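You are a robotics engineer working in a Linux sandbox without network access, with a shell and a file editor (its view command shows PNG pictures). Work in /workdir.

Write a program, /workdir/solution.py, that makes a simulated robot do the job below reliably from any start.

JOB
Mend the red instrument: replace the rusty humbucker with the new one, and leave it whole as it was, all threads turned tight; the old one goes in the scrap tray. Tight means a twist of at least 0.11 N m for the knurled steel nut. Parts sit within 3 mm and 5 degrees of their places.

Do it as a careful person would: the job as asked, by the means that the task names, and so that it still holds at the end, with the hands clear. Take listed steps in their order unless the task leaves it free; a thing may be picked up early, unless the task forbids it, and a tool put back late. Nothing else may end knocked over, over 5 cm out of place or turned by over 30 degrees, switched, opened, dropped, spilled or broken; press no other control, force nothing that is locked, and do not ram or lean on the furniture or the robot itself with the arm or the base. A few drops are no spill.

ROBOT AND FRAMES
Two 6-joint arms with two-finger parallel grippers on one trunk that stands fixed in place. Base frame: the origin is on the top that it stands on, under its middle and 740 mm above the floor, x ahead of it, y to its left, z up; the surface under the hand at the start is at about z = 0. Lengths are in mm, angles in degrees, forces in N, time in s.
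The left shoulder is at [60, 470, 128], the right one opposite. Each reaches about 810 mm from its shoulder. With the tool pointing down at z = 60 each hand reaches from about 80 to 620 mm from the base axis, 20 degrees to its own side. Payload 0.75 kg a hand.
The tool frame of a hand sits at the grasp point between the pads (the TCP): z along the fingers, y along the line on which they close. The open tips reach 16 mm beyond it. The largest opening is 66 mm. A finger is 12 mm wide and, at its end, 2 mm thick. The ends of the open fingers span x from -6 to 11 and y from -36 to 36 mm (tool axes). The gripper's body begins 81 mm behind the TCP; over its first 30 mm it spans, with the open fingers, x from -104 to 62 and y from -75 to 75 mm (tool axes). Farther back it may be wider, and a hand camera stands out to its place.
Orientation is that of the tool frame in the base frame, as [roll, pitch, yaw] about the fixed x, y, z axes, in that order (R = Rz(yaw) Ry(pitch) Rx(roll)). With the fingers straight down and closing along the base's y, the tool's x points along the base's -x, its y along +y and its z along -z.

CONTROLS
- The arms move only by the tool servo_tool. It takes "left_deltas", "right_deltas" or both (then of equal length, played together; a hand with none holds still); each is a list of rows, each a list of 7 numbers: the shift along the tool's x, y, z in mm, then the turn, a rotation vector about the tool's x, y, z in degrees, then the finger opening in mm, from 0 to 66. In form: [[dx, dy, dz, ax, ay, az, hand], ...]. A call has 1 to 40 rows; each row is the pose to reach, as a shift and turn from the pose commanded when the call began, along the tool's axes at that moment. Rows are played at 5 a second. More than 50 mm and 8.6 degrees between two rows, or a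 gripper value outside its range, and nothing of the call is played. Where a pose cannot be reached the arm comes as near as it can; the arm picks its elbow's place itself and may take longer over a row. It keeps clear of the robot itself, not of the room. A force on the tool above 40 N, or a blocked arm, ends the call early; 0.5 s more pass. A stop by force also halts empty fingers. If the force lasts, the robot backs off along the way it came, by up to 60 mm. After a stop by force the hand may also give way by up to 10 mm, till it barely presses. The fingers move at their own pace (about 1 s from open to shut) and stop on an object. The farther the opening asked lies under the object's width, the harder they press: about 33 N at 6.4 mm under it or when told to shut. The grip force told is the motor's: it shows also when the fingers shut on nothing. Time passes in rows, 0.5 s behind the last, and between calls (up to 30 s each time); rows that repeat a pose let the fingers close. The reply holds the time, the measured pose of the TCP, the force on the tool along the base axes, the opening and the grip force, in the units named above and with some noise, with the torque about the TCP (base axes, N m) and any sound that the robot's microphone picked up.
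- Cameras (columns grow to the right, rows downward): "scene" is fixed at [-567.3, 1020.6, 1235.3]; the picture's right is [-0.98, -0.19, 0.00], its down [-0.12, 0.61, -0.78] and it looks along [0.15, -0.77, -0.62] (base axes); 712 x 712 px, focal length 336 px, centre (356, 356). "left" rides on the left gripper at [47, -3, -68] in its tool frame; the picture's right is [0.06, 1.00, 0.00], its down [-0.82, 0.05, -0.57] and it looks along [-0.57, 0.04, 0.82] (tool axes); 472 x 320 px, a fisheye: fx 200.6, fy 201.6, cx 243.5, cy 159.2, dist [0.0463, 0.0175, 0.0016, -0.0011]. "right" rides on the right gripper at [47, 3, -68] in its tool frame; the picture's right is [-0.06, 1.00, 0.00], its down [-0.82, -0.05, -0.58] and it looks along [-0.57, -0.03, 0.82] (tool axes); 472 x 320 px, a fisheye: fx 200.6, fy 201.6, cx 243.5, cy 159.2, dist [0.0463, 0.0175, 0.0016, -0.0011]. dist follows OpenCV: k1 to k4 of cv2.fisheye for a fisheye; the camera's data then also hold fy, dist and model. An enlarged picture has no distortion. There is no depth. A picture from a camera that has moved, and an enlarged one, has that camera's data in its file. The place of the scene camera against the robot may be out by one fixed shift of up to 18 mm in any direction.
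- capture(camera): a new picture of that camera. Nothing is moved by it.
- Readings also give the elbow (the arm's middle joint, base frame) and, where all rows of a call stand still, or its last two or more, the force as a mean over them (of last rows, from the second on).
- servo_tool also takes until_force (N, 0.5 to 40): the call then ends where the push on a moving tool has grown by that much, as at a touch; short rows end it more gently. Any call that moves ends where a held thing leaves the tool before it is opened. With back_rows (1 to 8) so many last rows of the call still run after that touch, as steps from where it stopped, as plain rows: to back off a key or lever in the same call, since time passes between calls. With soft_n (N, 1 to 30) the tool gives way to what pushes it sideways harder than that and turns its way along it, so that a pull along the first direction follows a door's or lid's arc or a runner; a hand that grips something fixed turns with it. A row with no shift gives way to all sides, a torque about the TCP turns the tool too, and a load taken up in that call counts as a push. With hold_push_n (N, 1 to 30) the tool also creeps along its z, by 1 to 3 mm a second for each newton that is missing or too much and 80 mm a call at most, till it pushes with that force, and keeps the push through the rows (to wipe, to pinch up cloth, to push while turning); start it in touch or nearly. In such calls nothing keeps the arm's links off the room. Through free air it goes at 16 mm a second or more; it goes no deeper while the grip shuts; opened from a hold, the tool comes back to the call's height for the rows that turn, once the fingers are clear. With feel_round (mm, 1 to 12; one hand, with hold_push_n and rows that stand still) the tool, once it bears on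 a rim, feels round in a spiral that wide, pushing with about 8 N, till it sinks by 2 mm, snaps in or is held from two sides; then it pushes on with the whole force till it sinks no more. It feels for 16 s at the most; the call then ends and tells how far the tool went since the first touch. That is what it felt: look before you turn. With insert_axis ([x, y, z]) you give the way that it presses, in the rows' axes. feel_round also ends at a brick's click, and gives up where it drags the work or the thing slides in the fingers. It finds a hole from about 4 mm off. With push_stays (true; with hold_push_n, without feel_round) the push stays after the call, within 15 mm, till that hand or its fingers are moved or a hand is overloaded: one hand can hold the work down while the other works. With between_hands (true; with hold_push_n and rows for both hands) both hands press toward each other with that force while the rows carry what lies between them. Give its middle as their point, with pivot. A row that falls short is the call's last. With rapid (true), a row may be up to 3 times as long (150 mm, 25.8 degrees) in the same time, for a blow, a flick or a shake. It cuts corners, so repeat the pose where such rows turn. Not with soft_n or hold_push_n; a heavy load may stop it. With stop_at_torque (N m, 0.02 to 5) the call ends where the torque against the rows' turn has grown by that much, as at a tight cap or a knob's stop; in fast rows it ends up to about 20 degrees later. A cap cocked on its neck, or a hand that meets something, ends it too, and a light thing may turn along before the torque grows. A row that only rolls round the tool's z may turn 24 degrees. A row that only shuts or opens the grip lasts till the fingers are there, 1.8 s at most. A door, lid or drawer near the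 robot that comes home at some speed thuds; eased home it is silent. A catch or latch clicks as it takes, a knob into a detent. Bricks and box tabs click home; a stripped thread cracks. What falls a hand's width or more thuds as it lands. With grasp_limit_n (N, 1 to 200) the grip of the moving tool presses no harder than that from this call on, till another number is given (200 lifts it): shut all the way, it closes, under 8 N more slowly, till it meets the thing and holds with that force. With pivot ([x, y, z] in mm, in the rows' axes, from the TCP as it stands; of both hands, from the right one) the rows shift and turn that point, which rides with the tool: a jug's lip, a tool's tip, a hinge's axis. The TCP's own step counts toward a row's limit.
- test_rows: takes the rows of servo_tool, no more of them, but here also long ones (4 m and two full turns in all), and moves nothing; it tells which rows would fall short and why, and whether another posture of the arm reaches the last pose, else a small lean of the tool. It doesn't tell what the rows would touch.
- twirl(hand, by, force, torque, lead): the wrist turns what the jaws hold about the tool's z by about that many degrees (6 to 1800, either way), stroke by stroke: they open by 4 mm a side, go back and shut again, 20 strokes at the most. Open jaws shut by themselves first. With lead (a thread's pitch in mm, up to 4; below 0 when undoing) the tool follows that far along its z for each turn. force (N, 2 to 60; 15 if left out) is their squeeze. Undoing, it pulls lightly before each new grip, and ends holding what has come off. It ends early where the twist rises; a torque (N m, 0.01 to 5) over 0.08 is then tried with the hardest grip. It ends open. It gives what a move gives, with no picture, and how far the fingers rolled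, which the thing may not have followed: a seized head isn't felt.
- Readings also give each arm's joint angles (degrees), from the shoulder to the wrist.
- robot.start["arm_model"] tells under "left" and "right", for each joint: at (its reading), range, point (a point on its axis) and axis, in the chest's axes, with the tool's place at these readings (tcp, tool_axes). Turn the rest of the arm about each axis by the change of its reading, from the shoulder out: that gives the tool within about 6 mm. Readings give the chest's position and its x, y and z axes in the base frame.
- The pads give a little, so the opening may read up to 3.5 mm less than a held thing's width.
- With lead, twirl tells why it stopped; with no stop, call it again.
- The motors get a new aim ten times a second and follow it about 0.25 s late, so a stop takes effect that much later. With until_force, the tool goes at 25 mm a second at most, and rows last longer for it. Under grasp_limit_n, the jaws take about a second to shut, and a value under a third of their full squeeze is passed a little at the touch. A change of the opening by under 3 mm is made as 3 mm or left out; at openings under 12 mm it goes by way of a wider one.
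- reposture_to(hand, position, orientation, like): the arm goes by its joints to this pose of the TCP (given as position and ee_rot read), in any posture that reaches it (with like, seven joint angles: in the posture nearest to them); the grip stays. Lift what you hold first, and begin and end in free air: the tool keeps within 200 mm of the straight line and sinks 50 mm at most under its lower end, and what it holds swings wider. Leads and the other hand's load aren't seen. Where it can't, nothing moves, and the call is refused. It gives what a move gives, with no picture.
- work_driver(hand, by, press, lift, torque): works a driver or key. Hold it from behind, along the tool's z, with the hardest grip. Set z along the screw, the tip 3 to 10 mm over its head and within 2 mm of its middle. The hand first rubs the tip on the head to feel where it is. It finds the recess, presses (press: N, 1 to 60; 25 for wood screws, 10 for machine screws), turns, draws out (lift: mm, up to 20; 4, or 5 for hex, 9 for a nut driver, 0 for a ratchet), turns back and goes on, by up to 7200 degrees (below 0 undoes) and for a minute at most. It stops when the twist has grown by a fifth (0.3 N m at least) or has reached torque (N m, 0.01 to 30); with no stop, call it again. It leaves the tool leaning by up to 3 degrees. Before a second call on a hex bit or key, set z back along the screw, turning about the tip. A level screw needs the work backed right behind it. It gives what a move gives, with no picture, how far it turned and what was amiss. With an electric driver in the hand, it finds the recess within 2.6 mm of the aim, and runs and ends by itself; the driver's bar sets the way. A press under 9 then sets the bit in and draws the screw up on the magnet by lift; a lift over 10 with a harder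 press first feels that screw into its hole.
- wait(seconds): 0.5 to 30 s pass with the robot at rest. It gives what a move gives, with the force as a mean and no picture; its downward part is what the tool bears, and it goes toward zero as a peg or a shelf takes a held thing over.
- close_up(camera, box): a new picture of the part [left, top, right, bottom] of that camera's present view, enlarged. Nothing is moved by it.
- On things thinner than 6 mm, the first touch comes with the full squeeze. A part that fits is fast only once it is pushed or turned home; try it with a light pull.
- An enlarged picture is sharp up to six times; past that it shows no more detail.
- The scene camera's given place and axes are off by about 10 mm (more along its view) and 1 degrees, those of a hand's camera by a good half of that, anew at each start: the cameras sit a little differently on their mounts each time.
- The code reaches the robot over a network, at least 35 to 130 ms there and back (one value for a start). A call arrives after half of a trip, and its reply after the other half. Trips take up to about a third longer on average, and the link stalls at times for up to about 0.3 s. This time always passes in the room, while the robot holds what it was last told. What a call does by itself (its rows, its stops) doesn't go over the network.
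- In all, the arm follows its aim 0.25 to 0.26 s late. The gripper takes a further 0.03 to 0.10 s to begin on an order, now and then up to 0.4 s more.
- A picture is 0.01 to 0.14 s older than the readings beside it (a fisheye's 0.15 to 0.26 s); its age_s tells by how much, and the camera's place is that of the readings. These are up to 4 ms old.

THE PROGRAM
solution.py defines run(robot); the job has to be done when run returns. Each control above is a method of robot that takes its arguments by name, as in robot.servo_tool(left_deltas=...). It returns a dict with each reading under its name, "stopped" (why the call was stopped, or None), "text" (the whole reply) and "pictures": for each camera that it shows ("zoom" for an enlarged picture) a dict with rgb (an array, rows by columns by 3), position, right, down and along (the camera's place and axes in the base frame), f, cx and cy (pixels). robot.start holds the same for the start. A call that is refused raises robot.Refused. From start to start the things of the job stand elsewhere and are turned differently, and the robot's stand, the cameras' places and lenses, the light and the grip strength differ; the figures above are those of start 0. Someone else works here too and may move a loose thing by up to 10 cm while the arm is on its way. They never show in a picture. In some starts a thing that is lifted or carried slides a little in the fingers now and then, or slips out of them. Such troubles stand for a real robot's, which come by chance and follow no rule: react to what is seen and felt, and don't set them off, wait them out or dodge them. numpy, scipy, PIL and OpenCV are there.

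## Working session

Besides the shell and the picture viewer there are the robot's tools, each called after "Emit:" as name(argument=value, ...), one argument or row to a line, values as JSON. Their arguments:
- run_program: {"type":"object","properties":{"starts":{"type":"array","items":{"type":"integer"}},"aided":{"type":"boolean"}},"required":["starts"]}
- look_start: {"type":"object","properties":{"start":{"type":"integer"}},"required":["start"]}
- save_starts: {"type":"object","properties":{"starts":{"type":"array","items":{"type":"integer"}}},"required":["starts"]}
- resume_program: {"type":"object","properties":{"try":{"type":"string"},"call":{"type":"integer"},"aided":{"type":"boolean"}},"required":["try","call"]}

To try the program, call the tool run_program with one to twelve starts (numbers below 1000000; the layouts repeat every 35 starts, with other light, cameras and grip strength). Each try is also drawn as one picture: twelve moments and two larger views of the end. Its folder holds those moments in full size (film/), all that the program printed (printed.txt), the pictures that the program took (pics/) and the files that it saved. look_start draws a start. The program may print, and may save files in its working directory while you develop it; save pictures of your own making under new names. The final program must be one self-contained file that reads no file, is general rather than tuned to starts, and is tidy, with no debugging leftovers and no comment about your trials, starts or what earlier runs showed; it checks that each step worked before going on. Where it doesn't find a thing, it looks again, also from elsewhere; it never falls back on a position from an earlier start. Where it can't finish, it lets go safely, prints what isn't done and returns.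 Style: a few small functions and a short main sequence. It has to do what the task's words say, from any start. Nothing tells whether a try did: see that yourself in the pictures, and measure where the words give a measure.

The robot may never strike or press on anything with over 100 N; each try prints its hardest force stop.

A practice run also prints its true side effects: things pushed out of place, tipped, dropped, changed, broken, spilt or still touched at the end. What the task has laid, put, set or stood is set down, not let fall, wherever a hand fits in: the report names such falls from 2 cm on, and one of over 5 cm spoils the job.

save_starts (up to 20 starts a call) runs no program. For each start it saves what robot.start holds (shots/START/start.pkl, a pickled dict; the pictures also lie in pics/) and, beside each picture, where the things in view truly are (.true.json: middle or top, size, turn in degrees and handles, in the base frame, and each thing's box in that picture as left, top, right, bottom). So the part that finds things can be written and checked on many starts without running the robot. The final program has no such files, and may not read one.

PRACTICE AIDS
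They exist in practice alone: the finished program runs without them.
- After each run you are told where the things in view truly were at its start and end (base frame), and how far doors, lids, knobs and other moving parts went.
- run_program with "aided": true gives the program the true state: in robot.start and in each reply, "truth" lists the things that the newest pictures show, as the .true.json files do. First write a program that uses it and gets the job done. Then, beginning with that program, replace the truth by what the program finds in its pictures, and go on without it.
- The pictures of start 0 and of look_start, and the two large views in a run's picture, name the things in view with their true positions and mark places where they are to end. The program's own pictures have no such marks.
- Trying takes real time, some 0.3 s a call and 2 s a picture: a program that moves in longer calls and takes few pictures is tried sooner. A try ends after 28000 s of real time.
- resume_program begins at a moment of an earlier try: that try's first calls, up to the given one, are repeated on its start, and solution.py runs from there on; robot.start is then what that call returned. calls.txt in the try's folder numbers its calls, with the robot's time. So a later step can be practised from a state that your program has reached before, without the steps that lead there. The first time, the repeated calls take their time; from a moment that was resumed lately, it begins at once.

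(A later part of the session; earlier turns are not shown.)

```bash
cd /workdir && cat dev/a_geo.py dev/b_hand.py
```

```text
"""Replace the rusty humbucker of the red guitar body with the new one.

The arms' readings are off by millimetres and degrees, so every fine step is
aimed by fitting known outlines (fingers, plate, body, parts) to hand-camera
pictures. Poses are 4x4 matrices; lengths are mm and angles degrees.
"""
from contextlib import suppress
from dataclasses import dataclass, replace
from itertools import product
from typing import NamedTuple

import cv2
import numpy as np
from numpy.linalg import inv, norm
from scipy.ndimage import gaussian_filter1d
from scipy.spatial.transform import Rotation


class Failed(Exception):
    """A step that could not be completed."""


class Lost(Failed):
    """A loose part is not where it should be, or has left the fingers."""


class Blocked(Failed):
    """A hand has met something on its way."""


# ---------------------------------------------------------------- geometry

def pose(R=np.eye(3), p=(0, 0, 0)):
    M = np.eye(4)
    M[:3, :3], M[:3, 3] = R, p
    return M


def shift(x=0.0, y=0.0, z=0.0):
    return pose(p=(x, y, z))


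def spin(x=0.0, y=0.0, z=0.0):
    return pose(Rotation.from_rotvec((x, y, z), degrees=True).as_matrix())


def rotvec(M):
    return Rotation.from_matrix(M[:3, :3]).as_rotvec(degrees=True)


def apply(M, X):
    return np.asarray(X, float) @ M[:3, :3].T + M[:3, 3]


def unit(v):
    return v / (norm(v, axis=-1, keepdims=True) + 1e-12)


def nudge(x, pivot):
    """The motion that turns by x[3:] about pivot and then shifts by x[:3]."""
    return shift(*(pivot + x[:3])) @ spin(*x[3:]) @ shift(*-pivot)


def offset(A, B):
    """Shift and turn, along the common frame's axes, that lead from pose A to pose B."""
    return np.r_[B[:3, 3] - A[:3, 3], rotvec(B @ inv(A))]


def moved(A, x):
    return nudge(np.asarray(x, float), A[:3, 3]) @ A


def heading(M):
    return np.degrees(np.arctan2(M[1, 1], M[0, 1])) - 90


def swing(a, b):
    """The least turn that takes direction a to direction b, as a rotation vector."""
    axis = np.cross(a, b)
    return unit(axis + 1e-6 * np.cross(a, (1, 0, 0))) * np.degrees(np.arctan2(norm(axis), np.dot(a, b)))


def slant(M):
    """How far a pose is from standing upright, lying on its side or lying upside down."""
    return abs(wrap(norm(swing(M[:3, 2], (0, 0, 1))), 90))


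def wrap(angle, period=360):
    return (angle + period / 2) % period - period / 2


def ramp(v, zero, one):
    return np.clip((v - zero) / (one - zero), 0, 1)


def down(point, yaw=0.0):
    """Tool pose with the fingers straight down; at yaw 0 the camera looks along +x."""
    return shift(*point) @ spin(z=yaw) @ spin(y=180)


# ---------------------------------------------------------------- fitting outlines to pictures

def camera_pose(pic):
    axes = np.c_[pic["right"], pic["down"], pic["along"]]
    return pose(Rotation.from_matrix(axes).as_matrix(), pic["position"])


def pixels(lens, v):
    """Where points, given in the camera's frame, lie in its picture."""
    if "dist" not in lens:
        return v[..., :2] / np.maximum(v[..., 2:], 1) * lens["f"] + (lens["cx"], lens["cy"])
    angle = np.arctan2(norm(v[..., :2], axis=-1), v[..., 2])[..., None]
    bent = angle * np.polyval([*lens["dist"][::-1], 1], angle ** 2)
    return unit(v[..., :2]) * bent * (lens["f"], lens["fy"]) + (lens["cx"], lens["cy"])


class View:
    """A picture with the pose of its camera and a mask of what the hand hides."""

    def __init__(self, pic, camera):
        self.lens, self.camera = pic, camera
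        self.rgb = pic["rgb"].astype(np.float32)
        self.hidden = np.zeros(self.rgb.shape[:2], np.uint8)

    def project(self, X):
        return pixels(self.lens, apply(inv(self.camera), X))

    def hide(self, X, margin=4):
        hull = cv2.convexHull(self.project(X).clip(-9999, 9999).astype(np.int32))
        cv2.fillConvexPoly(self.hidden, hull, 1)
        cv2.polylines(self.hidden, [hull], True, 1, 2 * margin)

    def shows(self, X):
        uv = self.project(X)
        inside = ((uv > 3) & (uv < np.array(self.hidden.shape[::-1]) - 4)).all(-1)
        inside &= apply(inv(self.camera), X)[..., 2] > 20
        u, v = np.moveaxis(np.where(inside[..., None], uv, 0).astype(int), -1, 0)
        return inside & (self.hidden[v, u] == 0)

    def colours(self, X):
        """Colours at a 2-D array of points; black where they are not shown."""
        rgb = cv2.remap(self.rgb, self.project(X).astype(np.float32), None, cv2.INTER_LINEAR)
        return rgb * self.shows(X)[..., None]


def colour_steps(rgb, uv, normal, reach, tone):
    """Offsets and weights of the four likeliest edges along each normal."""
    step = 0.5 if reach < 10 else 1.0
    s = np.arange(-reach - 4, reach + 4.01, step)
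    line = (uv[:, None] + normal[:, None] * s[:, None]).astype(np.float32)
    side = (normal[:, None, ::-1] * (1, -1)).astype(np.float32)
    profile = sum(cv2.remap(rgb, line + k * side, None, cv2.INTER_LINEAR, borderMode=cv2.BORDER_REPLICATE)
                  for k in (-1, 0, 1)) / 3
    slope = norm(gaussian_filter1d(profile, 0.8 / step, axis=1, order=1), axis=2) / step
    m = int(3 / step)
    a, b, c = slope[:, m - 1:-m - 1], slope[:, m:-m], slope[:, m + 1:1 - m]
    weight = ((b > a) & (b >= c)) * ramp(b, 2, 8) * tone(profile[:, :-2 * m], profile[:, 2 * m:])
    place = s[m:-m] + step * np.clip(0.5 * (a - c) / np.minimum(a - 2 * b + c, -1e-6), -0.5, 0.5)
    best = np.argsort(-weight * (1 + b / 200), 1)[:, :4]
    return np.take_along_axis(place, best, 1), np.take_along_axis(weight, best, 1)


def measure(views, model, M, pivot, reach):
    """Edges near the model's outline, and how they move with the model's pose."""
    found = [(np.zeros((0, 6)), np.zeros((0, 4)), np.zeros((0, 4)))]
    for view in views:
        for X, along, tone in model(apply(inv(M), view.camera[:3, 3]), view):
            X, along = apply(M, X), along @ M[:3, :3].T
            shown = view.shows(X)
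            if not shown.any():
                continue
            X, along = X[shown], along[shown]
            v, uv = apply(inv(view.camera), X), view.project(X)
            normal = unit(view.project(X + 0.05 * along) - uv)[:, ::-1] * (-1, 1)
            g = np.c_[normal, -(normal * v[:, :2]).sum(1) / v[:, 2]] * view.lens["f"] / v[:, 2:]
            g = g @ view.camera[:3, :3].T
            found.append((np.c_[g, np.radians(np.cross(X - pivot, g))],
                          *colour_steps(view.rgb, uv, normal, reach, tone)))
    return [np.concatenate(part) for part in zip(*found)]


class Match(NamedTuple):
    """A fitted pose, the share of the visible outline that lies on edges, and that outline's points."""
    pose: np.ndarray
    share: float = 0.0
    count: int = 0

    @property
    def evidence(self):
        """How far it stands out from a match by chance."""
        return (self.share - 0.45) * np.sqrt(self.count)


def fit(views, model, M, pivot, sigma, reach, least=30):
    """Adjust the model's pose M until its outline lies on the pictures' edges.

    model(eye, view) lists edges as (points, directions, tone), with the inside
    on their left; sigma is the doubt about M (shift, turn about pivot) and reach
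    the first search range in pixels.
    """
    pivot, total = np.asarray(pivot, float), np.zeros(6)
    prior = np.diag(1 / np.square(sigma))
    rng = np.random.default_rng(0)
    for reach in [r for r in (80, 50, 25, 12, 5) if r <= reach] + [2]:
        J, place, weight = measure(views, model, nudge(total, pivot) @ M, pivot + total[:3], reach)
        if len(J) < least:
            return Match(M)
        spread = inv(prior + J.T @ J / len(J) / (reach / 4) ** 2)
        x = rng.multivariate_normal(np.zeros(6), spread, 40 if reach > 2 else 1)
        x[0] = 0
        for width in np.geomspace(reach / 4, max(reach / 10, 0.4), 10):
            miss = place - (x @ J.T)[..., None]
            share = weight * np.exp(-0.5 * (miss / width) ** 2)
            support = share.sum(2) + 0.05
            share /= support[..., None] * (3 * width) ** 2
            pull = (share * miss).sum(2) @ J - (total + x) @ prior
            x += np.linalg.solve((J.T * share.sum(2)[:, None]) @ J + prior, pull[..., None])[..., 0]
        best = np.argmax(np.log(support).sum(1) / 9 - 0.5 * ((total + x) ** 2 @ prior).sum(1))
        total += x[best]
    close = abs(miss[best]) < np.maximum(1.2, 0.2 * norm(J[:, :3], axis=1, keepdims=True))
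    return Match(nudge(total, pivot) @ M, (close & (weight > 0.2)).any(1).mean(), len(J))


def polyline(P, spacing, closed=True, trim=0.0):
    """Sample points and directions along a line through the points P."""
    P = np.asarray(P, float)
    X, along = [], []
    for a, b in zip(P, np.roll(P, -1, 0) if closed else P[1:]):
        d, length = unit(b - a), norm(b - a) - 2 * trim
        n = max(round(length / spacing), 1)
        X += [a + d * (trim + length * (k + 0.5) / n) for k in range(n)]
        along += [d] * n
    return np.array(X), np.array(along)


def at_height(P, z):
    return np.c_[P, np.full(len(P), z)]


def circle(centre, radius, n=36):
    a = np.linspace(0, 2 * np.pi, n, endpoint=False)
    return centre + radius * np.c_[np.cos(a), np.sin(a), 0 * a], np.c_[-np.sin(a), np.cos(a), 0 * a]


def around(M, radius):
    """Eight poses in a level ring round the pose M."""
    return [shift(*step) @ M for step in circle(0, radius, 8)[0]]


def rectangle(x0, x1, y0, y1, z=0.0, spacing=2.0, trim=2.0):
    return polyline(at_height([(x0, y0), (x1, y0), (x1, y1), (x0, y1)], z), spacing, trim=trim)


def prism(rim, low, high, eye):
    """The silhouette of an upright prism as it is seen from above."""
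    X, along = rim
    return np.c_[X[:, :2], np.where(np.cross(along, eye - X)[:, 2] < 0, low, high)], along


def facing(rim, eye):
    """The sides of an outline that face the eye."""
    X, along = rim
    keep = np.cross(along, unit(eye - X))[:, 2] < -0.1
    return X[keep], along[keep]


def in_sight(line, eye, corners):
    """The part of a line that a box does not hide from the eye."""
    X, along = line
    t = (np.array([corners.min(0), corners.max(0)])[:, None] - X) / (eye - X + 1e-9)
    keep = np.maximum(t.min(0).max(1), 0) > t.max(0).min(1)
    return X[keep], along[keep]


def silhouette(points, eye, spacing=1.1):
    """The outline of a convex body as the eye sees it."""
    rays = points - eye
    ahead = unit(rays.mean(0))
    right = unit(np.cross(ahead, (0.1, 0.2, 1)))
    flat = rays @ np.c_[right, np.cross(right, ahead)] * norm(rays.mean(0)) / (rays @ ahead)[:, None]
    ring = cv2.convexHull(flat.astype(np.float32), returnPoints=False)[:, 0]
    ring = np.r_[ring, ring[0]]
    run = np.cumsum(norm(np.diff(flat[ring], axis=0, prepend=flat[ring[:1]]), axis=1))
    steps = np.interp(np.arange(spacing / 2, run[-1], spacing), run, range(len(ring)))
    a, b = points[ring[steps.astype(int)]], points[ring[steps.astype(int) + 1]]
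    return a + (b - a) * (steps % 1)[:, None], unit(b - a)


def lathed(profile, n=48):
    """Points on a body of revolution with this profile of (radius, height)."""
    return np.concatenate([circle((0, 0, z), radius, n)[0] for radius, z in profile])


def box(x, y, z):
    return np.array([(a, b, c) for a in x for b in y for c in z], float)


# Tones: how well the colours inside and outside of an edge suit it.

def dark_tone(a, b):
    return ramp(a.max(-1), 95, 65) * ramp(b.max(-1) - a.max(-1), 8, 30)


def creamy(c):
    r, g, b = np.moveaxis(c + 1, -1, 0)
    return ramp(g / r, 0.8, 0.88) * ramp(g, 60, 90) * ramp(g / b, 0.9, 0.96)


def reddish(c):
    return ramp(c[..., 0] / (c[..., 1:].max(-1) + 8), 1.25, 1.7)


def yellowish(c):
    r, g, b = np.moveaxis(c + 1, -1, 0)
    return ramp(b / g, 0.62, 0.45) * ramp(g / r, 0.55, 0.65)


def brownish(c):
    r, g, b = np.moveaxis(cv2.blur(c, (3, 3)) + 1, -1, 0)
    return ramp(abs(r / g - 1.55), 0.5, 0.38) * ramp(abs(g / b - 1.4), 0.38, 0.28) * ramp(g, 170, 140)


def blackish(c):
    return ramp(c.max(-1), 140, 110) * ramp(c.max(-1) / (c.min(-1) + 5), 1.7, 1.4)


def oddness(rgb, reach):
    """How much each colour of a map differs from nearly all those so many cells away, unless it is the body's red."""
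    tone = np.log(cv2.blur(rgb, (3, 3)) + 20)
    steps = circle(0, reach, 16)[0][:, :2].round().astype(int)
    gaps = np.sort([norm(tone - np.roll(tone, step, (0, 1)), axis=-1) for step in steps], 0)
    return ramp(gaps[1], 0.05, 0.33) * ramp(rgb[..., 0] / (rgb[..., 1:].max(-1) + 8), 2.1, 1.7)


def small_spot(rgb):
    return oddness(rgb, 13)


def black_spot(rgb):
    return oddness(rgb, 30) * blackish(rgb)


def yellow_tone(a, b):
    return ramp(yellowish(a) - yellowish(b), 0.1, 0.5)


def cream_tone(a, b):
    return creamy(a) * (0.3 + 0.7 * ramp(a[..., 1] - b[..., 1], 10, 40))


def silver_tone(a, b):
    return light_tone(a, b) * ramp(a[..., 1] / (a[..., 0] + 1), 0.8, 0.9)


def on_red_tone(a, b):
    return np.maximum(ramp(reddish(b) - reddish(a), 0.2, 0.6), 0.5 * ramp(b.min(-1) - a.max(-1), 20, 60))


def light_tone(a, b):
    return ramp(a[..., 1] - b[..., 1], 8, 30)


def shade_tone(a, b):
    return light_tone(b, a)


def any_tone(a, b):
    return np.ones(a.shape[:-1])

# ---------------------------------------------------------------- the hands

TIP = 16.0                                          # fingertips beyond the TCP
CLEAR = 120.0                                       # the fingertips' height for travel
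FINGER = np.array([[11.74, 10.53, -4], [7.7, 1.47, 16.6], [7.84, -0.06, 16],
                   [-1.97, -0.12, 15.9], [-9.25, 1.9, -4]])   # as the hand's camera sees it
KNUCKLE = box((-30, 17), (6, 80), (-38,))
FRICTION = np.array([0.11, 0.78, 0.42, 0.15, 0.22, 0.17])     # how far it holds each joint back
JOINTS = [0, 1, 3, 4, 5, 6]
SURE = 3.2                                          # so much evidence does not come by chance


def both_sides(points, gap):
    points = points + (0, gap / 2, 0)
    return points, (points * (1, -1, 1))[::-1]


def fingers_model(eye, view):
    return [(*polyline(line, 0.8, closed=False, trim=0.6), dark_tone) for line in both_sides(FINGER, view.gap)]


def hand_shape(gap):
    """Points on the fingers' flanks, the gripper's body and the camera, in the tool frame."""
    flank = [box((-2 - 0.37 * h, 7.8 + 0.19 * h), (0, 2 + 0.44 * h), (TIP - h,)) for h in range(0, 80, 4)]
    body = box(np.linspace(-104, 62, 7), np.linspace(-75, 75, 7), (-81, -111, -141))
    camera = box((55,), (-15, 15), (-62,))
    return np.concatenate([*both_sides(np.concatenate(flank), gap), body, camera])


class Arm:
    """One arm, with the sag and friction of its joints allowed for."""

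    part = held = None                                         # what it holds, and where in the tool frame

    def __init__(self, robot, side):
        self.robot, self.side, self.team = robot, side, [self]
        start = robot.start
        arm = start["arm_model"][side]
        chest = pose(np.array(start["chest axes"]).T, start["chest position"])
        self.tool = chest @ pose(Rotation.from_matrix(np.array(arm["tool_axes"]).T).as_matrix(), arm["tcp"])
< truncated lines 410-424 >
...ings["ee_rot"], degrees=True)
        self.read = pose(turn.as_matrix(), self.readings["position"])
        self.joints = np.array(self.readings["joint angles"])[JOINTS] * self.sense
        self.gap = self.readings["finger_gap"]

    def call(self, control, **arguments):
        reply = control(**arguments)
        for arm in self.team:
            arm.note(reply)
        return reply

    @property
    def pose(self):
        return moved(self.read, self.error)

    def reading_for(self, goal):
        return pose(spin(*-self.error[3:])[:3, :3] @ goal[:3, :3], goal[:3, 3] - self.error[:3])

    def forward(self, q):
        """Tool pose and Jacobian at the joint angles q."""
        M, axes, pivots = np.eye(4), [], []
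        for axis, pivot, angle in zip(self.axes, self.pivots, q - self.rest):
            axes.append(M[:3, :3] @ axis)
            pivots.append(apply(M, pivot))
            M = M @ nudge(np.r_[0, 0, 0, axis * angle], pivot)
        M = M @ self.tool
        return M, np.r_[np.radians(np.cross(axes, M[:3, 3] - pivots)).T, np.transpose(axes)]

    def solve(self, read, q=None, margin=0.0):
        """Joint angles that give this reading, or None where it is out of reach."""
        q = np.array(self.joints if q is None else q, float)
        for _ in range(40):
            M, J = self.forward(q)
            step = np.linalg.lstsq(J, offset(M, read), rcond=1e-6)[0]
            q += step / max(1, abs(step).max() / 12)
            if abs(step).max() < 1e-3:
                q[5] = wrap(q[5])
                return q if ((q > self.limits[:, 0] + margin) & (q < self.limits[:, 1] - margin)).all() else None
        return None

    def rows(self, aims):
        return {f"{self.side}_deltas": [[*map(float, (*M[:3, 3], *rotvec(M), self.opening))]
                                        for M in inv(self.aim) @ np.array(aims)]}

    def can_reach(self, goal):
        """Whether the arm gets to the goal from above, clear of the robot's own body."""
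        way = [self.reading_for(M) for M in (shift(x=-8) @ raised(goal), goal @ shift(z=-60), goal @ shift(z=4))]
        if any(self.solve(M, margin=6) is None for M in way):
            return False
        return "every row is in reach" in self.robot.test_rows(**self.rows(way))["text"]

    def play(self, aims, opening=None, **options):
        """Command these poses, one a row; returns the reply."""
        self.opening = self.opening if opening is None else opening
        before, way = self.read, offset(self.aim, aims[0])
        n = int(max(norm(way[:3]) / 40, norm(way[3:]) / 7)) + 1
        lead_in = [moved(self.aim, way * k / n) for k in range(1, n)]
        reply = self.call(self.robot.servo_tool, **self.rows(lead_in + aims), **options)
        self.aim, way = aims[-1], offset(before, self.read)
        self.doubt = min(1.0, self.doubt + norm(way[:3]) / 300 + norm(way[3:]) / 900)
        short = "out of reach" in reply["text"] and norm(offset(self.read, self.aim))
        if reply["stopped"] or short or "hold_push_n" in options:
            self.anchor()
        if self.part and self.gap < self.part.span(inv(self.held)) - 2.5:
            lost, self.part = self.part, None
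            lost.pose = self.pose @ self.held
            raise Lost(f"the {lost.name} slipped out of the fingers")
        if short > 15 and not reply["stopped"]:
            raise Blocked(f"the {self.side} hand fell short of its goal")
        if reply["stopped"] and not options:
            raise Blocked(f"the {self.side} hand met something on its way")
        return reply

    def strain(self):
        """The joint angles, and how far the command pulls at each joint beyond its weight."""
        q, aimed = self.solve(self.read), self.solve(self.aim)
        return (self.joints, np.zeros(6)) if q is None or aimed is None else (q, aimed - q - self.sag)

    def relaxed(self):
        """A command that holds the arm where it is, with no joint about to slip."""
        q, strain = self.strain()
        return self.forward(q + self.sag + strain.clip(-0.3 * self.friction, 0.3 * self.friction))[0]

    def anchor(self):
        """Command afresh the pose that leaves the arm where it is, free of strain."""
        self.aim = self.forward(self.strain()[0] + self.sag)[0]
        angles = Rotation.from_matrix(self.aim[:3, :3]).as_euler("xyz", degrees=True)
        try:
            self.call(self.robot.reposture_to, hand=self.side, position=self.aim[:3, 3].tolist(),
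                      orientation=angles.tolist(), like=self.readings["joint angles"])
        except self.robot.Refused:
            self.aim = self.read

    def tune(self):
        """In free air: swing each joint to and fro to learn its sag and friction in this posture."""
        self.anchor()
        q, sway, lags = self.solve(self.aim), (3 * FRICTION + 2) * (1, -1, 1, 1, 1, 1), []
        for steps in 2 * [(0.3, 0.6, 1, 1), (0.7, 0.4, 0, 0)]:
            self.play([self.forward(q + k * sway)[0] for k in steps])
            lags.append(self.strain()[1] + self.sag)
        felt = (np.mean(lags[::2], 0) - np.mean(lags[1::2], 0)) / 2 * np.sign(sway)
        self.friction = np.clip((FRICTION + 2 * felt) / 3, 0.8 * FRICTION, 1.6 * FRICTION)
        self.sag, self.tuned_at = np.mean(lags, 0), q

    def move(self, goal, opening=None, pace=30.0, insist=False, **options):
        """One straight move; False if it ended at a touch."""
        target, friction = self.reading_for(goal), self.friction
        way = offset(self.read, target)
        (q0, strain), q1 = self.strain(), self.solve(target)
        near = self.solve(moved(target, -way * min(1, 8 / (norm(way) + 1e-9))), q1)
        if q1 is None or near is None:
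            raise Blocked(f"the {self.side} hand cannot reach {goal[:3, 3].round()}")
        if abs(q1[5] - q0[5]) > 120:
            self.roll(q1[5])
            return self.move(goal, opening, pace, **options)
        sense = np.sign(q1 - near) * (abs(q1 - near) > friction / 4)
        lead = np.where(sense, sense * np.clip(sense * strain * insist, friction, 1.6 * friction),
                        strain.clip(-0.3 * friction, 0.3 * friction))
        end = self.forward(q1 + self.sag + lead)[0]
        first = moved(self.read, offset(target, end)) if norm(way[:3]) < 60 else self.aim
        way = offset(first, end)
        n = int(np.ceil(max(norm(way[:3]) / pace, norm(way[3:]) / 6, 1)))
        aims = [moved(first, way * min(k / n, 1)) for k in range(n + 2)]
        for k in range(0, len(aims), 34):
            if self.play(aims[k:k + 34], opening, **options)["stopped"]:
                return False
        if not options:
            q = self.strain()[0]
            self.sag += 0.3 * (sense * (q - q0) > 2 * friction) * np.clip(q1 - q, -friction, friction)
        return True

    def feel(self, goal, force):
        """Move slowly toward the goal; False if something stands in the way, and not just friction."""
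        stuck = 0
        for _ in range(6):
            before = self.pose
            if self.move(goal, pace=4, until_force=force + 4 * stuck):
                return True
            stuck = stuck + 1 if norm(offset(before, self.pose)[:3]) < 2 else 0
            if stuck == 2:
                break
        return False

    def reach(self, goal, within, point=(0, 0, TIP)):
        """Move gently to the goal, and then exactly."""
        def far():
            return norm(offset(self.pose, goal)[:3]) > 5
        if far() and not self.feel(goal, 14) and far():
            raise Blocked(f"the {self.side} hand met something on its way")
        self.home_in(goal, within, point)

    def home_in(self, goal, within, point):
        """Correct until a point of the tool lies within (sideways, height) of its goal, or bears on something."""
        for _ in range(12):
            miss = offset(self.pose @ shift(*point), goal @ shift(*point))
            level = norm(miss[3:]) < 1.2
            arrived = level and norm(miss[:2]) < within[0] and abs(miss[2]) < within[1]
            if arrived or norm(self.readings["ft_force"]) > 20:
                return
            J = self.forward(self.joints)[1]
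            J_point = J + np.r_[np.radians(np.cross(J[3:].T, self.pose[:3, :3] @ point)).T, 0 * J[3:]]
            across = abs(unit(J[:3, 0]) @ miss[:3])
            used = np.ones(6)
            if level and norm(miss) < 5:            # joints move in jerks: leave alone those that are right
                used[1] = abs(np.linalg.solve(J_point, miss)[1]) > 0.4
                if across < 0.5 * within[0]:
                    used[[0, 3, 5]] = 0
                elif norm(miss[:2]) ** 2 - across ** 2 < (0.5 * within[0]) ** 2 and abs(miss[2]) < within[1]:
                    used[[1, 2, 4]] = 0
            weights = np.array([1, 1, 1, 0.3, 0.3, 0.3])
            dq = np.linalg.lstsq(J_point * used * weights[:, None], miss * weights, rcond=1e-6)[0]
            self.move(moved(self.pose, J @ dq), pace=4, insist=True)

    def travel(self, goal, opening=None):
        """Go to a pose by way of the free air over everything on the bench."""
        if norm(offset(self.pose, goal) * (1, 1, 0, 1, 1, 1)) > 20:
            self.rise()
            self.move(raised(goal), opening)
            if abs(self.joints - self.tuned_at)[1:3].max() > 30 and self.pose[0, 3] > 220:
                self.tune()
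        self.move(goal, opening, pace=15)

    def rise(self):
        """Go straight up to the height for travel, or as far as the arm reaches."""
        for lift in np.arange(raised(self.pose)[2, 3] - self.pose[2, 3], 5, -8):
            if self.solve(self.reading_for(shift(z=lift) @ self.pose)) is not None:
                return self.move(shift(z=lift) @ self.pose, pace=15)

    def press(self, force, seconds=1.0, **options):
        """Bear down with this force."""
        return self.play([self.aim] * round(5 * seconds), hold_push_n=force, **options)

    def grip(self, opening):
        self.play([self.relaxed()] * 2, opening)
        return self.gap

    def roll(self, to, rise=0.0):
        """Turn the last joint alone to this angle."""
        by, start = self.joints[5] - to, self.relaxed()
        n = max(int(np.ceil(abs(by) / 23)), 1)
        self.play([start @ shift(z=-rise * k / n) @ spin(z=by * k / n) for k in range(n + 1)])


def raised(M):
    """The tool pose M, lifted to the height for travel."""
    return shift(z=max(0.0, CLEAR - apply(M, (0, 0, TIP))[2])) @ M


class Hand(Arm):
    """An arm with its camera, by which it corrects its own pose and finds parts."""

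    def __init__(self, robot, side):
        super().__init__(robot, side)
        self.lens = robot.start["pictures"][side]
        self.mount = inv(self.read) @ camera_pose(self.lens)   # the camera as the robot reports it
        self.eye = self.mount                                  # the camera as it really sits

    def picture(self, low, high, subject=None):
        """A sharp picture of this part of the view, with the fingers and their load masked."""
        pic = self.robot.close_up(camera=self.side, box=[int(v) for v in (*low, *high)])["pictures"]["zoom"]
        self.read = camera_pose(pic) @ inv(self.mount)
        view = View(pic, self.pose @ self.eye)
        view.gap = self.gap
        for finger in both_sides(np.r_[FINGER, KNUCKLE], self.gap):
            view.hide(apply(self.pose, finger))
        if self.part and self.part is not subject:
            view.hide(apply(self.pose @ self.held, self.part.hull))
        return view

    def look(self, points, margin, subject=None):
        uv = pixels(self.lens, apply(inv(self.pose @ self.eye), points))
        size = np.array(self.lens["rgb"].shape[1::-1])
        middle = np.clip((uv.min(0) + uv.max(0)) / 2, 50, size - 50)
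        half = np.minimum(np.minimum(middle, size - middle), np.clip(np.ptp(uv, axis=0).max() / 2 + margin, 30, 130))
        return self.picture(middle - half, middle + half, subject)

    def look_around(self):
        return [self.picture((left, 10), (left + 230, 240)) for left in (20, 225)]

    def calibrate(self):
        """Find how the camera really sits, from the fingers at two openings."""
        views = []
        for opening in (24.0, 66.0):
            self.grip(opening)
            views.append(self.look(apply(self.pose, np.concatenate(both_sides(FINGER, self.gap))), 30))
            views[-1].camera = self.mount
            views[-1].hidden[:] = 0
        M, share, _ = fit(views, fingers_model, np.eye(4), self.mount[:3, 3], (6, 5, 6, 0.5, 0.5, 0.5), 80)
        if share > 0.7:
            self.eye = inv(M) @ self.mount
        return share > 0.7

    def fix(self, model, M, views=None):
        """Correct the hand's pose by pictures of a model that is known to stand at M."""
        views, tries = views or self.look_around(), []
        for doubt in sorted({min(self.doubt, 0.4), 1.0}):
            sigma = np.r_[[1 + 9 * doubt] * 3, [0.4 + 4 * doubt] * 3]
            tries.append(fit(views, model, M, self.pose[:3, 3], sigma, 12 + 70 * doubt, least=110))
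            if tries[-1].share > 0.88:
                break
        seen, share, _ = max(tries, key=lambda found: found.share)
        if share > 0.68:
            correction = M @ inv(seen)
            self.error, self.doubt = offset(self.read, correction @ self.pose), 0.0
            for view in views:
                view.camera = correction @ view.camera
        return share > 0.68

    def match(self, part, guesses, doubt, tilt):
        """Fit a part to one picture from each of these poses."""
        hull = np.concatenate([apply(M, part.hull) for M in guesses])
        distance = norm(hull.mean(0) - (self.pose @ self.eye)[:3, 3])
        view = self.look(hull, 8 + 400 * doubt / distance, part)
        sigma = (doubt, doubt, doubt, tilt, tilt, tilt if part.round else max(tilt, 1 + doubt))
        for M in guesses:
            yield part.fit(view, M, sigma, 12 + 3 * doubt * view.lens["f"] / distance)

    def see(self, part, M, doubt, tilt=3.0):
        """The pose of a part that lies within about doubt mm of M, or None."""
        [first] = self.match(part, [M], doubt, tilt)
        if first.evidence < SURE and doubt > 7:
            for other in self.match(part, around(M, 2 * doubt), doubt, tilt):
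                if other.evidence > SURE:
                    return other.pose
        return first.pose if first.share > part.share else None

    def holds_askew(self):
        return norm(swing(self.held[:3, 2], inv(self.part.grasp)[:3, 2])) > 8

    def see_held(self, watcher=None):
        """Find again how the held part sits in the fingers."""
        for doubt, tilt in ((2, 3), (6, 12)):
            seen = (watcher or self).see(self.part, self.pose @ self.held, doubt, tilt)
            if seen is not None:
                self.held = inv(self.pose) @ seen
                return True
        return False
```

```bash
cd /workdir && sed -n 36,60p dev/b_hand.py; cat dev/c_model.py dev/d_find.py
```

```text
    def __init__(self, robot, side):
        self.robot, self.side, self.team = robot, side, [self]
        start = robot.start
        arm = start["arm_model"][side]
        chest = pose(np.array(start["chest axes"]).T, start["chest position"])
        self.tool = chest @ pose(Rotation.from_matrix(np.array(arm["tool_axes"]).T).as_matrix(), arm["tcp"])
        axes = unit(np.array(arm["axis"])[JOINTS]) @ chest[:3, :3].T
        self.sense = np.r_[np.ones(5), -np.sign(axes[5] @ self.tool[:3, 2])]    # both wrists undo as they count up
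        self.axes, self.rest = axes * self.sense[:, None], np.array(arm["at"])[JOINTS] * self.sense
        self.limits = np.array(arm["range"])[JOINTS]
        self.pivots = apply(chest, arm["point"])[JOINTS]
        self.note(start)
        self.error = np.zeros(6)                               # true pose minus reading
        self.doubt = 1.0                                       # about that: 0 just after a fix, 1 with none
        self.aim, self.opening = self.read, 66.0               # as commanded last
        self.sag = np.array([0, -0.5, 0, 0, 0, 0.0])           # how far weight holds each joint back
        self.friction, self.tuned_at = FRICTION, np.full(6, np.inf)

    def note(self, reply):
        self.readings = {name.removeprefix(self.side + "_"): value for name, value in reply.items()}
        turn = Rotation.from_euler("xyz", self.readings["ee_rot"], degrees=True)
        self.read = pose(turn.as_matrix(), self.readings["position"])
        self.joints = np.array(self.readings["joint angles"])[JOINTS] * self.sense
        self.gap = self.readings["finger_gap"]



# ---------------------------------------------------------------- shapes of the instrument and its parts
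# The instrument's frame has its origin on the bench under the humbucker, x toward
# the thumb rest and y toward the neck pocket. A loose part's origin is under its middle.

BODY_TOP, PLATE_TOP, BUSH_TOP, KNOB_SEAT, SHAFT_TOP = 50.0, 52.0, 61.0, 62.0, 73.2
PLATE = at_height([
    (94.0, -25.0), (94.9, -21.0), (94.4, -9.2), (91.9, 12.4), (89.5, 24.1), (87.2, 27.5), (80.0, 31.0),
    (66.7, 34.9), (55.1, 37.3), (45.3, 37.9), (-13.9, 38.1), (-37.5, 40.2), (-44.5, 44.1), (-52.8, 60.0),
    (-60.9, 86.4), (-66.9, 101.0), (-71.1, 105.1), (-80.9, 105.5), (-96.4, 102.8), (-107.6, 99.2),
    (-111.8, 95.2), (-117.2, 80.4), (-122.8, 59.4), (-126.3, 44.0), (-127.4, 34.3), (-127.4, 14.5),
    (-126.6, -15.0), (-125.6, -30.8), (-124.0, -36.5), (-119.5, -40.4), (-110.2, -43.7), (-100.4, -45.4),
    (-88.6, -45.8), (15.9, -46.2), (55.4, -45.6), (67.1, -44.5), (78.2, -40.0), (88.9, -31.2)], PLATE_TOP)
BODY = at_height([
    (-75, 139), (-104, 122), (-122, 94), (-131, 38), (-130, -44), (-145, -94), (-150, -150), (-144, -186),
    (-122, -230), (-102, -244), (54, -244), (100, -220), (131, -190), (138, -130), (130, -14), (120, 14),
    (96, 34), (14, 50), (9, 99), (-31, 108)], BODY_TOP)
POSTS = np.array([(-89.0, 78.0), (-96.0, 28.0), (-100.0, -20.0)])
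SHAFTS = [circle((*post, SHAFT_TOP), 5, 8)[0] for post in POSTS]
FITTINGS = [rectangle(*sides, 66, trim=0)[0] for sides in (
    (-43, -23, -274, -228), (-127, -85, -77, -57), (85, 132, -112, -92),         # clamps
    (-40, 40, -178, -138), (-44, 44, -120, -74))]                                # bridge and its pickup
TRAY_WALLS = [apply(spin(z=turn), box((62, 65), (-65, 65), (30,))[[0, 2, 3, 1]]) for turn in (0, 90, 180, 270)]
CAVITY = rectangle(-43.35, 43.35, -19.6, 19.4, BODY_TOP)
PICKUP_SEAT = shift(z=36)
PICKUP_RIM = rectangle(-34.8, 34.8, -18.8, 18.8, trim=5)
POLE_PITCH = 10.19
POLES = [circle((POLE_PITCH * (k - 2.5), y, 26.64), 2.56, 12) for k in range(6) for y in (-9.19, 9.19)]
POLES = [np.concatenate(part) for part in zip(*POLES)]
PICKUP_CASE = box((-35, 35), (-19, 19), (0, 26))
EARS = [box((35 * end, 43 * end), (-6, 6), (0, 12)) for end in (-1, 1)]
PICKUP_HULL = np.concatenate([PICKUP_CASE, *EARS])
NUT_HULL = lathed([(8.22, 0), (8.56, 0.34), (8.56, 7.66), (8.22, 8)])
KNOB_HULL = lathed([(10.35, 0), (10.13, 14.5), (8, 15.9), (5.5, 17), (3, 17.7)])
KNURL = np.concatenate([circle((0, 0, z), 10.15, 60)[0] for z in (2, 5, 8, 11)])
PLATE_RIM = polyline(PLATE, 2.0)
WINDOW = rectangle(-36.1, 36.1, -20.05, 20.05, PLATE_TOP, trim=4)
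REST_FOOT = rectangle(61.3, 71, -29, 24, PLATE_TOP, trim=4)


def plate_edges(eye):
    """The plate's rim, where the thumb rest does not hide it, and the foot of the thumb rest."""
    return [(*in_sight(PLATE_RIM, eye, box((59, 73), (-30, 25), (52, 67))), cream_tone),
            (*facing(REST_FOOT, eye), shade_tone)]


def plate_model(eye, view):
    return plate_edges(eye) + [(*circle((*post, PLATE_TOP), 5.23, 24), shade_tone) for post in POSTS]


def body_model(eye, view):
    """Bridge pickup, bridge and neck pocket."""
    return [(*rectangle(-34.1, 34.5, -115.4, -78.2, 60.3), silver_tone),
            (*rectangle(-39.9, 39.6, -177.5, -138.2, 53.3), silver_tone),
            (*polyline(at_height([(-30.1, 100), (-30.1, 46.6), (10, 46.6)], BODY_TOP), 2, False, 2), on_red_tone)]


def posts_model(eye, view):
    return [(*circle((*POSTS[2], BUSH_TOP), 2.95, 16), shade_tone),
            *[(*circle((*post, SHAFT_TOP), 2, 16), any_tone) for post in POSTS[:2]]]


def closed_model(eye, view):
    return body_model(eye, view) + plate_edges(eye) + [(*facing(WINDOW, eye), shade_tone)]


def open_model(eye, view):
    return body_model(eye, view) + posts_model(eye, view) + [(*CAVITY, any_tone)]


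def pickup_model(eye, pole_tone, colour):
    """The poles and the far rim, or, where these are turned away, the outlines of the case and its brass ears."""
    if unit(eye - (0, 0, 26))[2] < 0.25:
        return [(*silhouette(PICKUP_CASE, eye, 2.2), lambda inside, _: colour(inside)),
                *[(*in_sight(silhouette(ear, eye), eye, PICKUP_CASE), yellow_tone) for ear in EARS]]
    X, along = prism(PICKUP_RIM, 0, 25.9, eye)
    return [(*POLES, pole_tone), (X[X[:, 2] > 0], along[X[:, 2] > 0], any_tone)]


def new_model(eye, view):
    return pickup_model(eye, light_tone, blackish)


def rusty_model(eye, view):
    return pickup_model(eye, shade_tone, brownish)


def nut_model(eye, view):
    face = (0, 0, 8 * (eye[2] > 4))
    bore = circle(face, 5.0) if abs(unit(eye - face)[2]) > 0.2 else circle(face, 5.0, 0)
    return [(*silhouette(NUT_HULL, eye), shade_tone), (*bore, any_tone), (*facing(circle(face, 8.22, 48), eye), any_tone)]


def knob_model(eye, view):
    """The outline and the near rim; from the side also the knurl, and from below the bore."""
    sight = unit(eye - (0, 0, 9))
    rims = [rim for rim, shown in (((10.13, 14.5), sight[2] > -0.3), ((10.3, 12.4), abs(sight[2]) < 0.6),
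                                   ((10.35, 0), sight[2] < -0.15)) if shown]
    knurl = KNURL[(KNURL[:, :2] @ sight[:2] > 7) & (abs(sight[2]) < 0.5)]
    return [(*silhouette(KNOB_HULL, eye), any_tone), (knurl, 0 * knurl + (0, 0, 1), any_tone),
            (*circle((0, 0, 0), 3.5, 36 * (sight[2] < -0.25)), any_tone),
            *[(*facing(circle((0, 0, z), radius, 60), eye), any_tone) for radius, z in rims]]


def tray_model(eye, view):
    X, along = prism(rectangle(-65, 65, -65, 65, spacing=3, trim=12), 0, 30, eye)
    return [(X, along, yellow_tone)]


@dataclass(eq=False)
class Part:
    """A loose part: how it looks, how it is held, and where it was seen last."""
    name: str
    model: object                   # its edges, for fitting
    hull: np.ndarray                # points that enclose it
    likeness: object                # how much each place of a map looks like it
    turns: tuple                    # the turns about the upright that leave it looking the same
    tilts: tuple = ()               # how it may lie after a fall: (tilt, so many ways round)
    width: float = 0.0              # the opening that reads when it is held
    grasp: np.ndarray = None        # the tool's pose on it
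    slide: float = 0.0              # how far along it the fingers may also take it
    other_grasps: tuple = ()        # for when it has fallen over
    share: float = 0.6              # so much of its outline must be seen
    slack: float = 4.5              # so far above its seat it may seem to be when it is in
    seat: np.ndarray = None         # its place on the instrument
    pose: np.ndarray = None
    leads: tuple = ()               # the poses that earlier searches took it to have

    @property
    def round(self):
        return len(self.turns) > 4

    @property
    def top(self):
        return self.hull[:, 2].max()

    @property
    def middle(self):
        return (self.hull.min(0) + self.hull.max(0)) / 2

    @property
    def footprint(self):
        points = self.hull[:, :2].astype(np.float32)
        return cv2.convexHull(points)[:, 0] if np.ptp(self.hull[:, 2]) else points

    def span(self, grasp):
        """The opening that reads when it is held by this grasp."""
        return self.top - 0.6 if self.other_grasps and abs(grasp[2, 1]) > 0.7 else self.width

    def laid(self, M, place):
        """Its pose, turned as M is, with its middle over the place and its lowest point at that height."""
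        low = np.r_[apply(M, self.middle)[:2], apply(M, self.hull)[:, 2].min()]
        return shift(*(place - low)) @ M

    def settled(self, M):
        """Its pose once it has tipped from M onto the nearest face."""
        tilt = swing(M[:3, 2], (0, 0, 1))
        place = np.r_[apply(M, self.middle)[:2], apply(M, self.hull)[:, 2].min()]
        return self.laid(spin(*unit(tilt) * wrap(norm(tilt), 90)) @ M, place)

    def turned_over(self, M):
        """Its pose with the two ends of its widest part swapped."""
        radii = norm(self.hull[:, :2], axis=1)
        return M @ shift(z=self.hull[radii > 0.9 * radii.max(), 2].max()) @ spin(x=180)

    def distance(self, A, B):
        """How far apart two of its poses lie on the map."""
        return norm((apply(A, self.middle) - apply(B, self.middle))[:2])

    def fit(self, view, M, sigma, reach):
        """Its match near M in a view; a row of poles may have been matched one off."""
        best = fit([view], self.model, M, apply(M, self.middle), sigma, reach)
        for x in (POLE_PITCH, -POLE_PITCH) if self.slide else ():
            while 0.4 < best.share < 0.9:
                M = best.pose @ shift(x=x)
                other = fit([view], self.model, M, apply(M, self.middle), (1, 1, 2, 2, 2, 1), 12)
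                if other.share < best.share + 0.03:
                    break
                best = other
        return best

    def outline(self):
        """The outline of its top, as it lies."""
        points = apply(self.pose, self.hull)
        return at_height(cv2.convexHull(points[:, :2].astype(np.float32))[:, 0], points[:, 2].max())


ANY_TURN = tuple(range(-180, 180, 30))
NEW = Part("new humbucker", new_model, PICKUP_HULL, black_spot, (0, 180), ((25, 8), (90, 4), (180, 1)),
           37.4, down((0, 0, 17.5 + TIP)), 24,
           [shift(z=13) @ spin(x=roll) @ down((0, 0, depth + TIP)) for roll, depth in ((90, 8), (179, 4.5))])
RUSTY = replace(NEW, name="rusty humbucker", model=rusty_model, likeness=brownish)
NUT = Part("nut", nut_model, NUT_HULL, small_spot, ANY_TURN, ((25, 8), (90, 16)), 16.0, down((0, 0, 2 + TIP)), share=0.5, slack=2.2)
KNOB = Part("knob", knob_model, KNOB_HULL, small_spot, ANY_TURN, ((25, 8), (90, 24), (180, 1)), 20.0, down((0, 0, 4 + TIP)))
TRAY = Part("scrap tray", tray_model, box((-65, 65), (-65, 65), (0, 30)), yellowish, (0, 90, 180, 270))
THUMB_REST = shift(65.5, 4, 56.5) @ spin(x=-30) @ down((0, 0, TIP), -90)
COVER = Part("scratch plate", plate_model, PLATE, creamy, (0,), ((12, 8),), 11.2, THUMB_REST)


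# ---------------------------------------------------------------- finding things on the bench

CELL = 2.0                          # of the map of the bench within the arms' reach
GRID = np.stack(np.meshgrid(np.arange(0, 680, CELL), np.arange(-600, 600, CELL), indexing="ij"), -1)


def cells(points):
    return np.round((np.asarray(points)[..., :2] - GRID[0, 0]) / CELL).astype(np.int32)[..., ::-1]


def at(chart, points):
    """What a map holds at these points."""
    return chart[tuple(np.clip(cells(points)[..., ::-1], 0, np.array(chart.shape) - 1).T)]


def covered(outlines):
    """The map's cells that lie inside of these outlines."""
    mask = np.zeros(GRID.shape[:2], np.uint8)
    for outline in outlines:
        cv2.fillPoly(mask, [cells(outline)], 1)
    return mask > 0


def relief(height):
    return np.dstack([GRID, np.broadcast_to(height, GRID.shape[:2])])


def top_view(views, height):
    """The pictures as one map, with what they show taken to lie at this height; black where unseen."""
    X = relief(height)
    rgb = np.zeros(X.shape, np.float32)
    for view in views:
        rgb = np.where(rgb.any(-1, keepdims=True), rgb, view.colours(X))
    return rgb


def likely_places(rgb, part, allowed, count):
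    """Where, and how turned, the part's footprint stands out most from its surroundings."""
    seen = rgb.any(-1).astype(np.float32)
    half = int(norm(part.footprint, axis=1).max() / CELL) + 8
    likeness = part.likeness(rgb).astype(np.float32) * seen
    yaws = [0] if part.round else np.arange(0, 360 / len(part.turns), 10)
    scores = []
    for yaw in yaws:
        inside = np.zeros((2 * half + 1,) * 2, np.float32)
        outline = apply(spin(z=yaw), at_height(part.footprint, 0))[:, 1::-1] / CELL + half
        cv2.fillPoly(inside, [np.round(16 * outline).astype(np.int32)], 1, shift=4)
        ring = cv2.dilate(inside, np.ones((11, 11))) - cv2.dilate(inside, np.ones((3, 3)))
        (a, shown), (b, around) = [[cv2.filter2D(m, -1, k / k.sum(), borderType=cv2.BORDER_CONSTANT)
                                    for m in (likeness, seen)] for k in (inside, ring)]
        scores.append((a / (shown + 0.01) - b / (around + 0.01)) * ramp(shown, 0.4, 0.9) * (around > 0.3))
    best, score = np.argmax(scores, 0), np.max(scores, 0) * allowed
    for _ in range(count):
        cell = np.unravel_index(score.argmax(), score.shape)
        if score[cell] < 0.05:
            return
        yield shift(*GRID[cell]) @ spin(z=yaws[best[cell]])
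        score[norm(GRID - GRID[cell], axis=-1) < 0.7 * half * CELL] = 0


def lookouts(hand, near):
    """Poses from which the hand's camera sees the bench round a point, then farther off."""
    side = 1 if hand.side == "left" else -1
    for dx, dy, lean in ((0, 0, 15), (0, 20, -32), (70, -40, 25), (0, -130, 0), (0, 130, -10),
                         (0, -130, -32), (90, 130, 25)):
        x, y = np.clip(near[0], 250, 310) + dx, side * np.clip(side * near[1] + dy, 80, 420)
        lookout = down((x, y, 200)) @ spin(y=-lean)
        if hand.solve(hand.reading_for(lookout), margin=12) is not None:
            yield lookout


def clearance(points, obstacles):
    """How far the points stay from upright obstacles, each given by the outline of its top."""
    room = np.inf
    for outline in obstacles:
        polygon = outline[:, :2].astype(np.float32)
        for x, y, _ in points[points[:, 2] < outline[0, 2] + 1]:
            room = min(room, -cv2.pointPolygonTest(polygon, (x, y), True))
    return room


def postures(part, M, floor):
    """The ways that a part may have come to rest near M: upright, aslant, on its side, upside down."""
    tilts = [way for tilt, count in part.tilts if part.pose is not None for way in circle(0, tilt, count)[0]]
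    place = np.r_[apply(M, part.middle)[:2], floor]
    ways = [part.laid(spin(z=heading(M)) @ spin(*tilt), place) for tilt in [(0, 0, 0), *tilts]]
    return ways + around(ways[0], 14)


def lean_of(M):
    """The turn that would point the tool straight down."""
    return swing(M[:3, 2], (0, 0, -1))


def headroom(M, gap):
    """How far the tool could sink from pose M before its fingers or its body come too near to the bench."""
    shape = hand_shape(gap)
    return (apply(M, shape)[:, 2] - np.interp(TIP - shape[:, 2], (0, 80), (1.5, 9))).min()


def grasps(part, floor):
    """Ways to take a part as it lies: (awkwardness, its pose as turned, the tool's pose)."""
    pinch = np.array([0, 0, TIP - 3])
    slides = np.unique(np.linspace(-part.slide, part.slide, 5))
    rolls = (0, 11, -11, 22, -22) if part.slide else (0,)
    for (rank, grasp), turn, slide, pitch, roll in product(enumerate([part.grasp, *part.other_grasps]), part.turns,
                                                           slides, range(-180, 180, 15), rolls):
        lying = part.pose @ spin(z=turn)
        goal = lying @ shift(x=slide) @ grasp @ nudge(np.r_[0, 0, 0, roll, 0, 0], pinch)
        goal = goal @ nudge(np.r_[0, 0, 0, 0, pitch, 0], pinch)
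        lean = norm(lean_of(goal))
        if lean < 52 and (lift := max(0, floor - headroom(goal, part.width + 12))) < 7:
            cost = rank + (abs(slide) + abs(pitch + 7)) / 12 + abs(roll) / 4 + lean / 40 + abs(wrap(heading(goal))) / 200
            yield cost, lying, shift(z=lift) @ goal


def righted(part, grasp):
    """The postures in which this grasp can set a part down so that it does not tip back, the most upright first;
    each with the tool's pose for taking it on from there."""
    lean, ways = lean_of(grasp), []
    for tilt, back in ((0, 5), (20, 5), (35, 5), (90, 40), (105, 5), (180, 40)):
        if -back < norm(lean) - tilt < 58:
            posture = part.laid(spin(*unit(lean) * tilt), np.zeros(3))
            stalled = tilt > max(45, norm(lean) - 20)                   # then the next grasp has to lean
            onward = nudge(np.r_[0, 0, 0, unit(lean) * 35 * stalled], part.middle) @ part.grasp
            ways.append((headroom(posture @ grasp, part.span(grasp) + 11), posture, onward))
    need = min(-1, max(way[0] for way in ways))
    return [way[1:] for way in ways if way[0] >= need]
```

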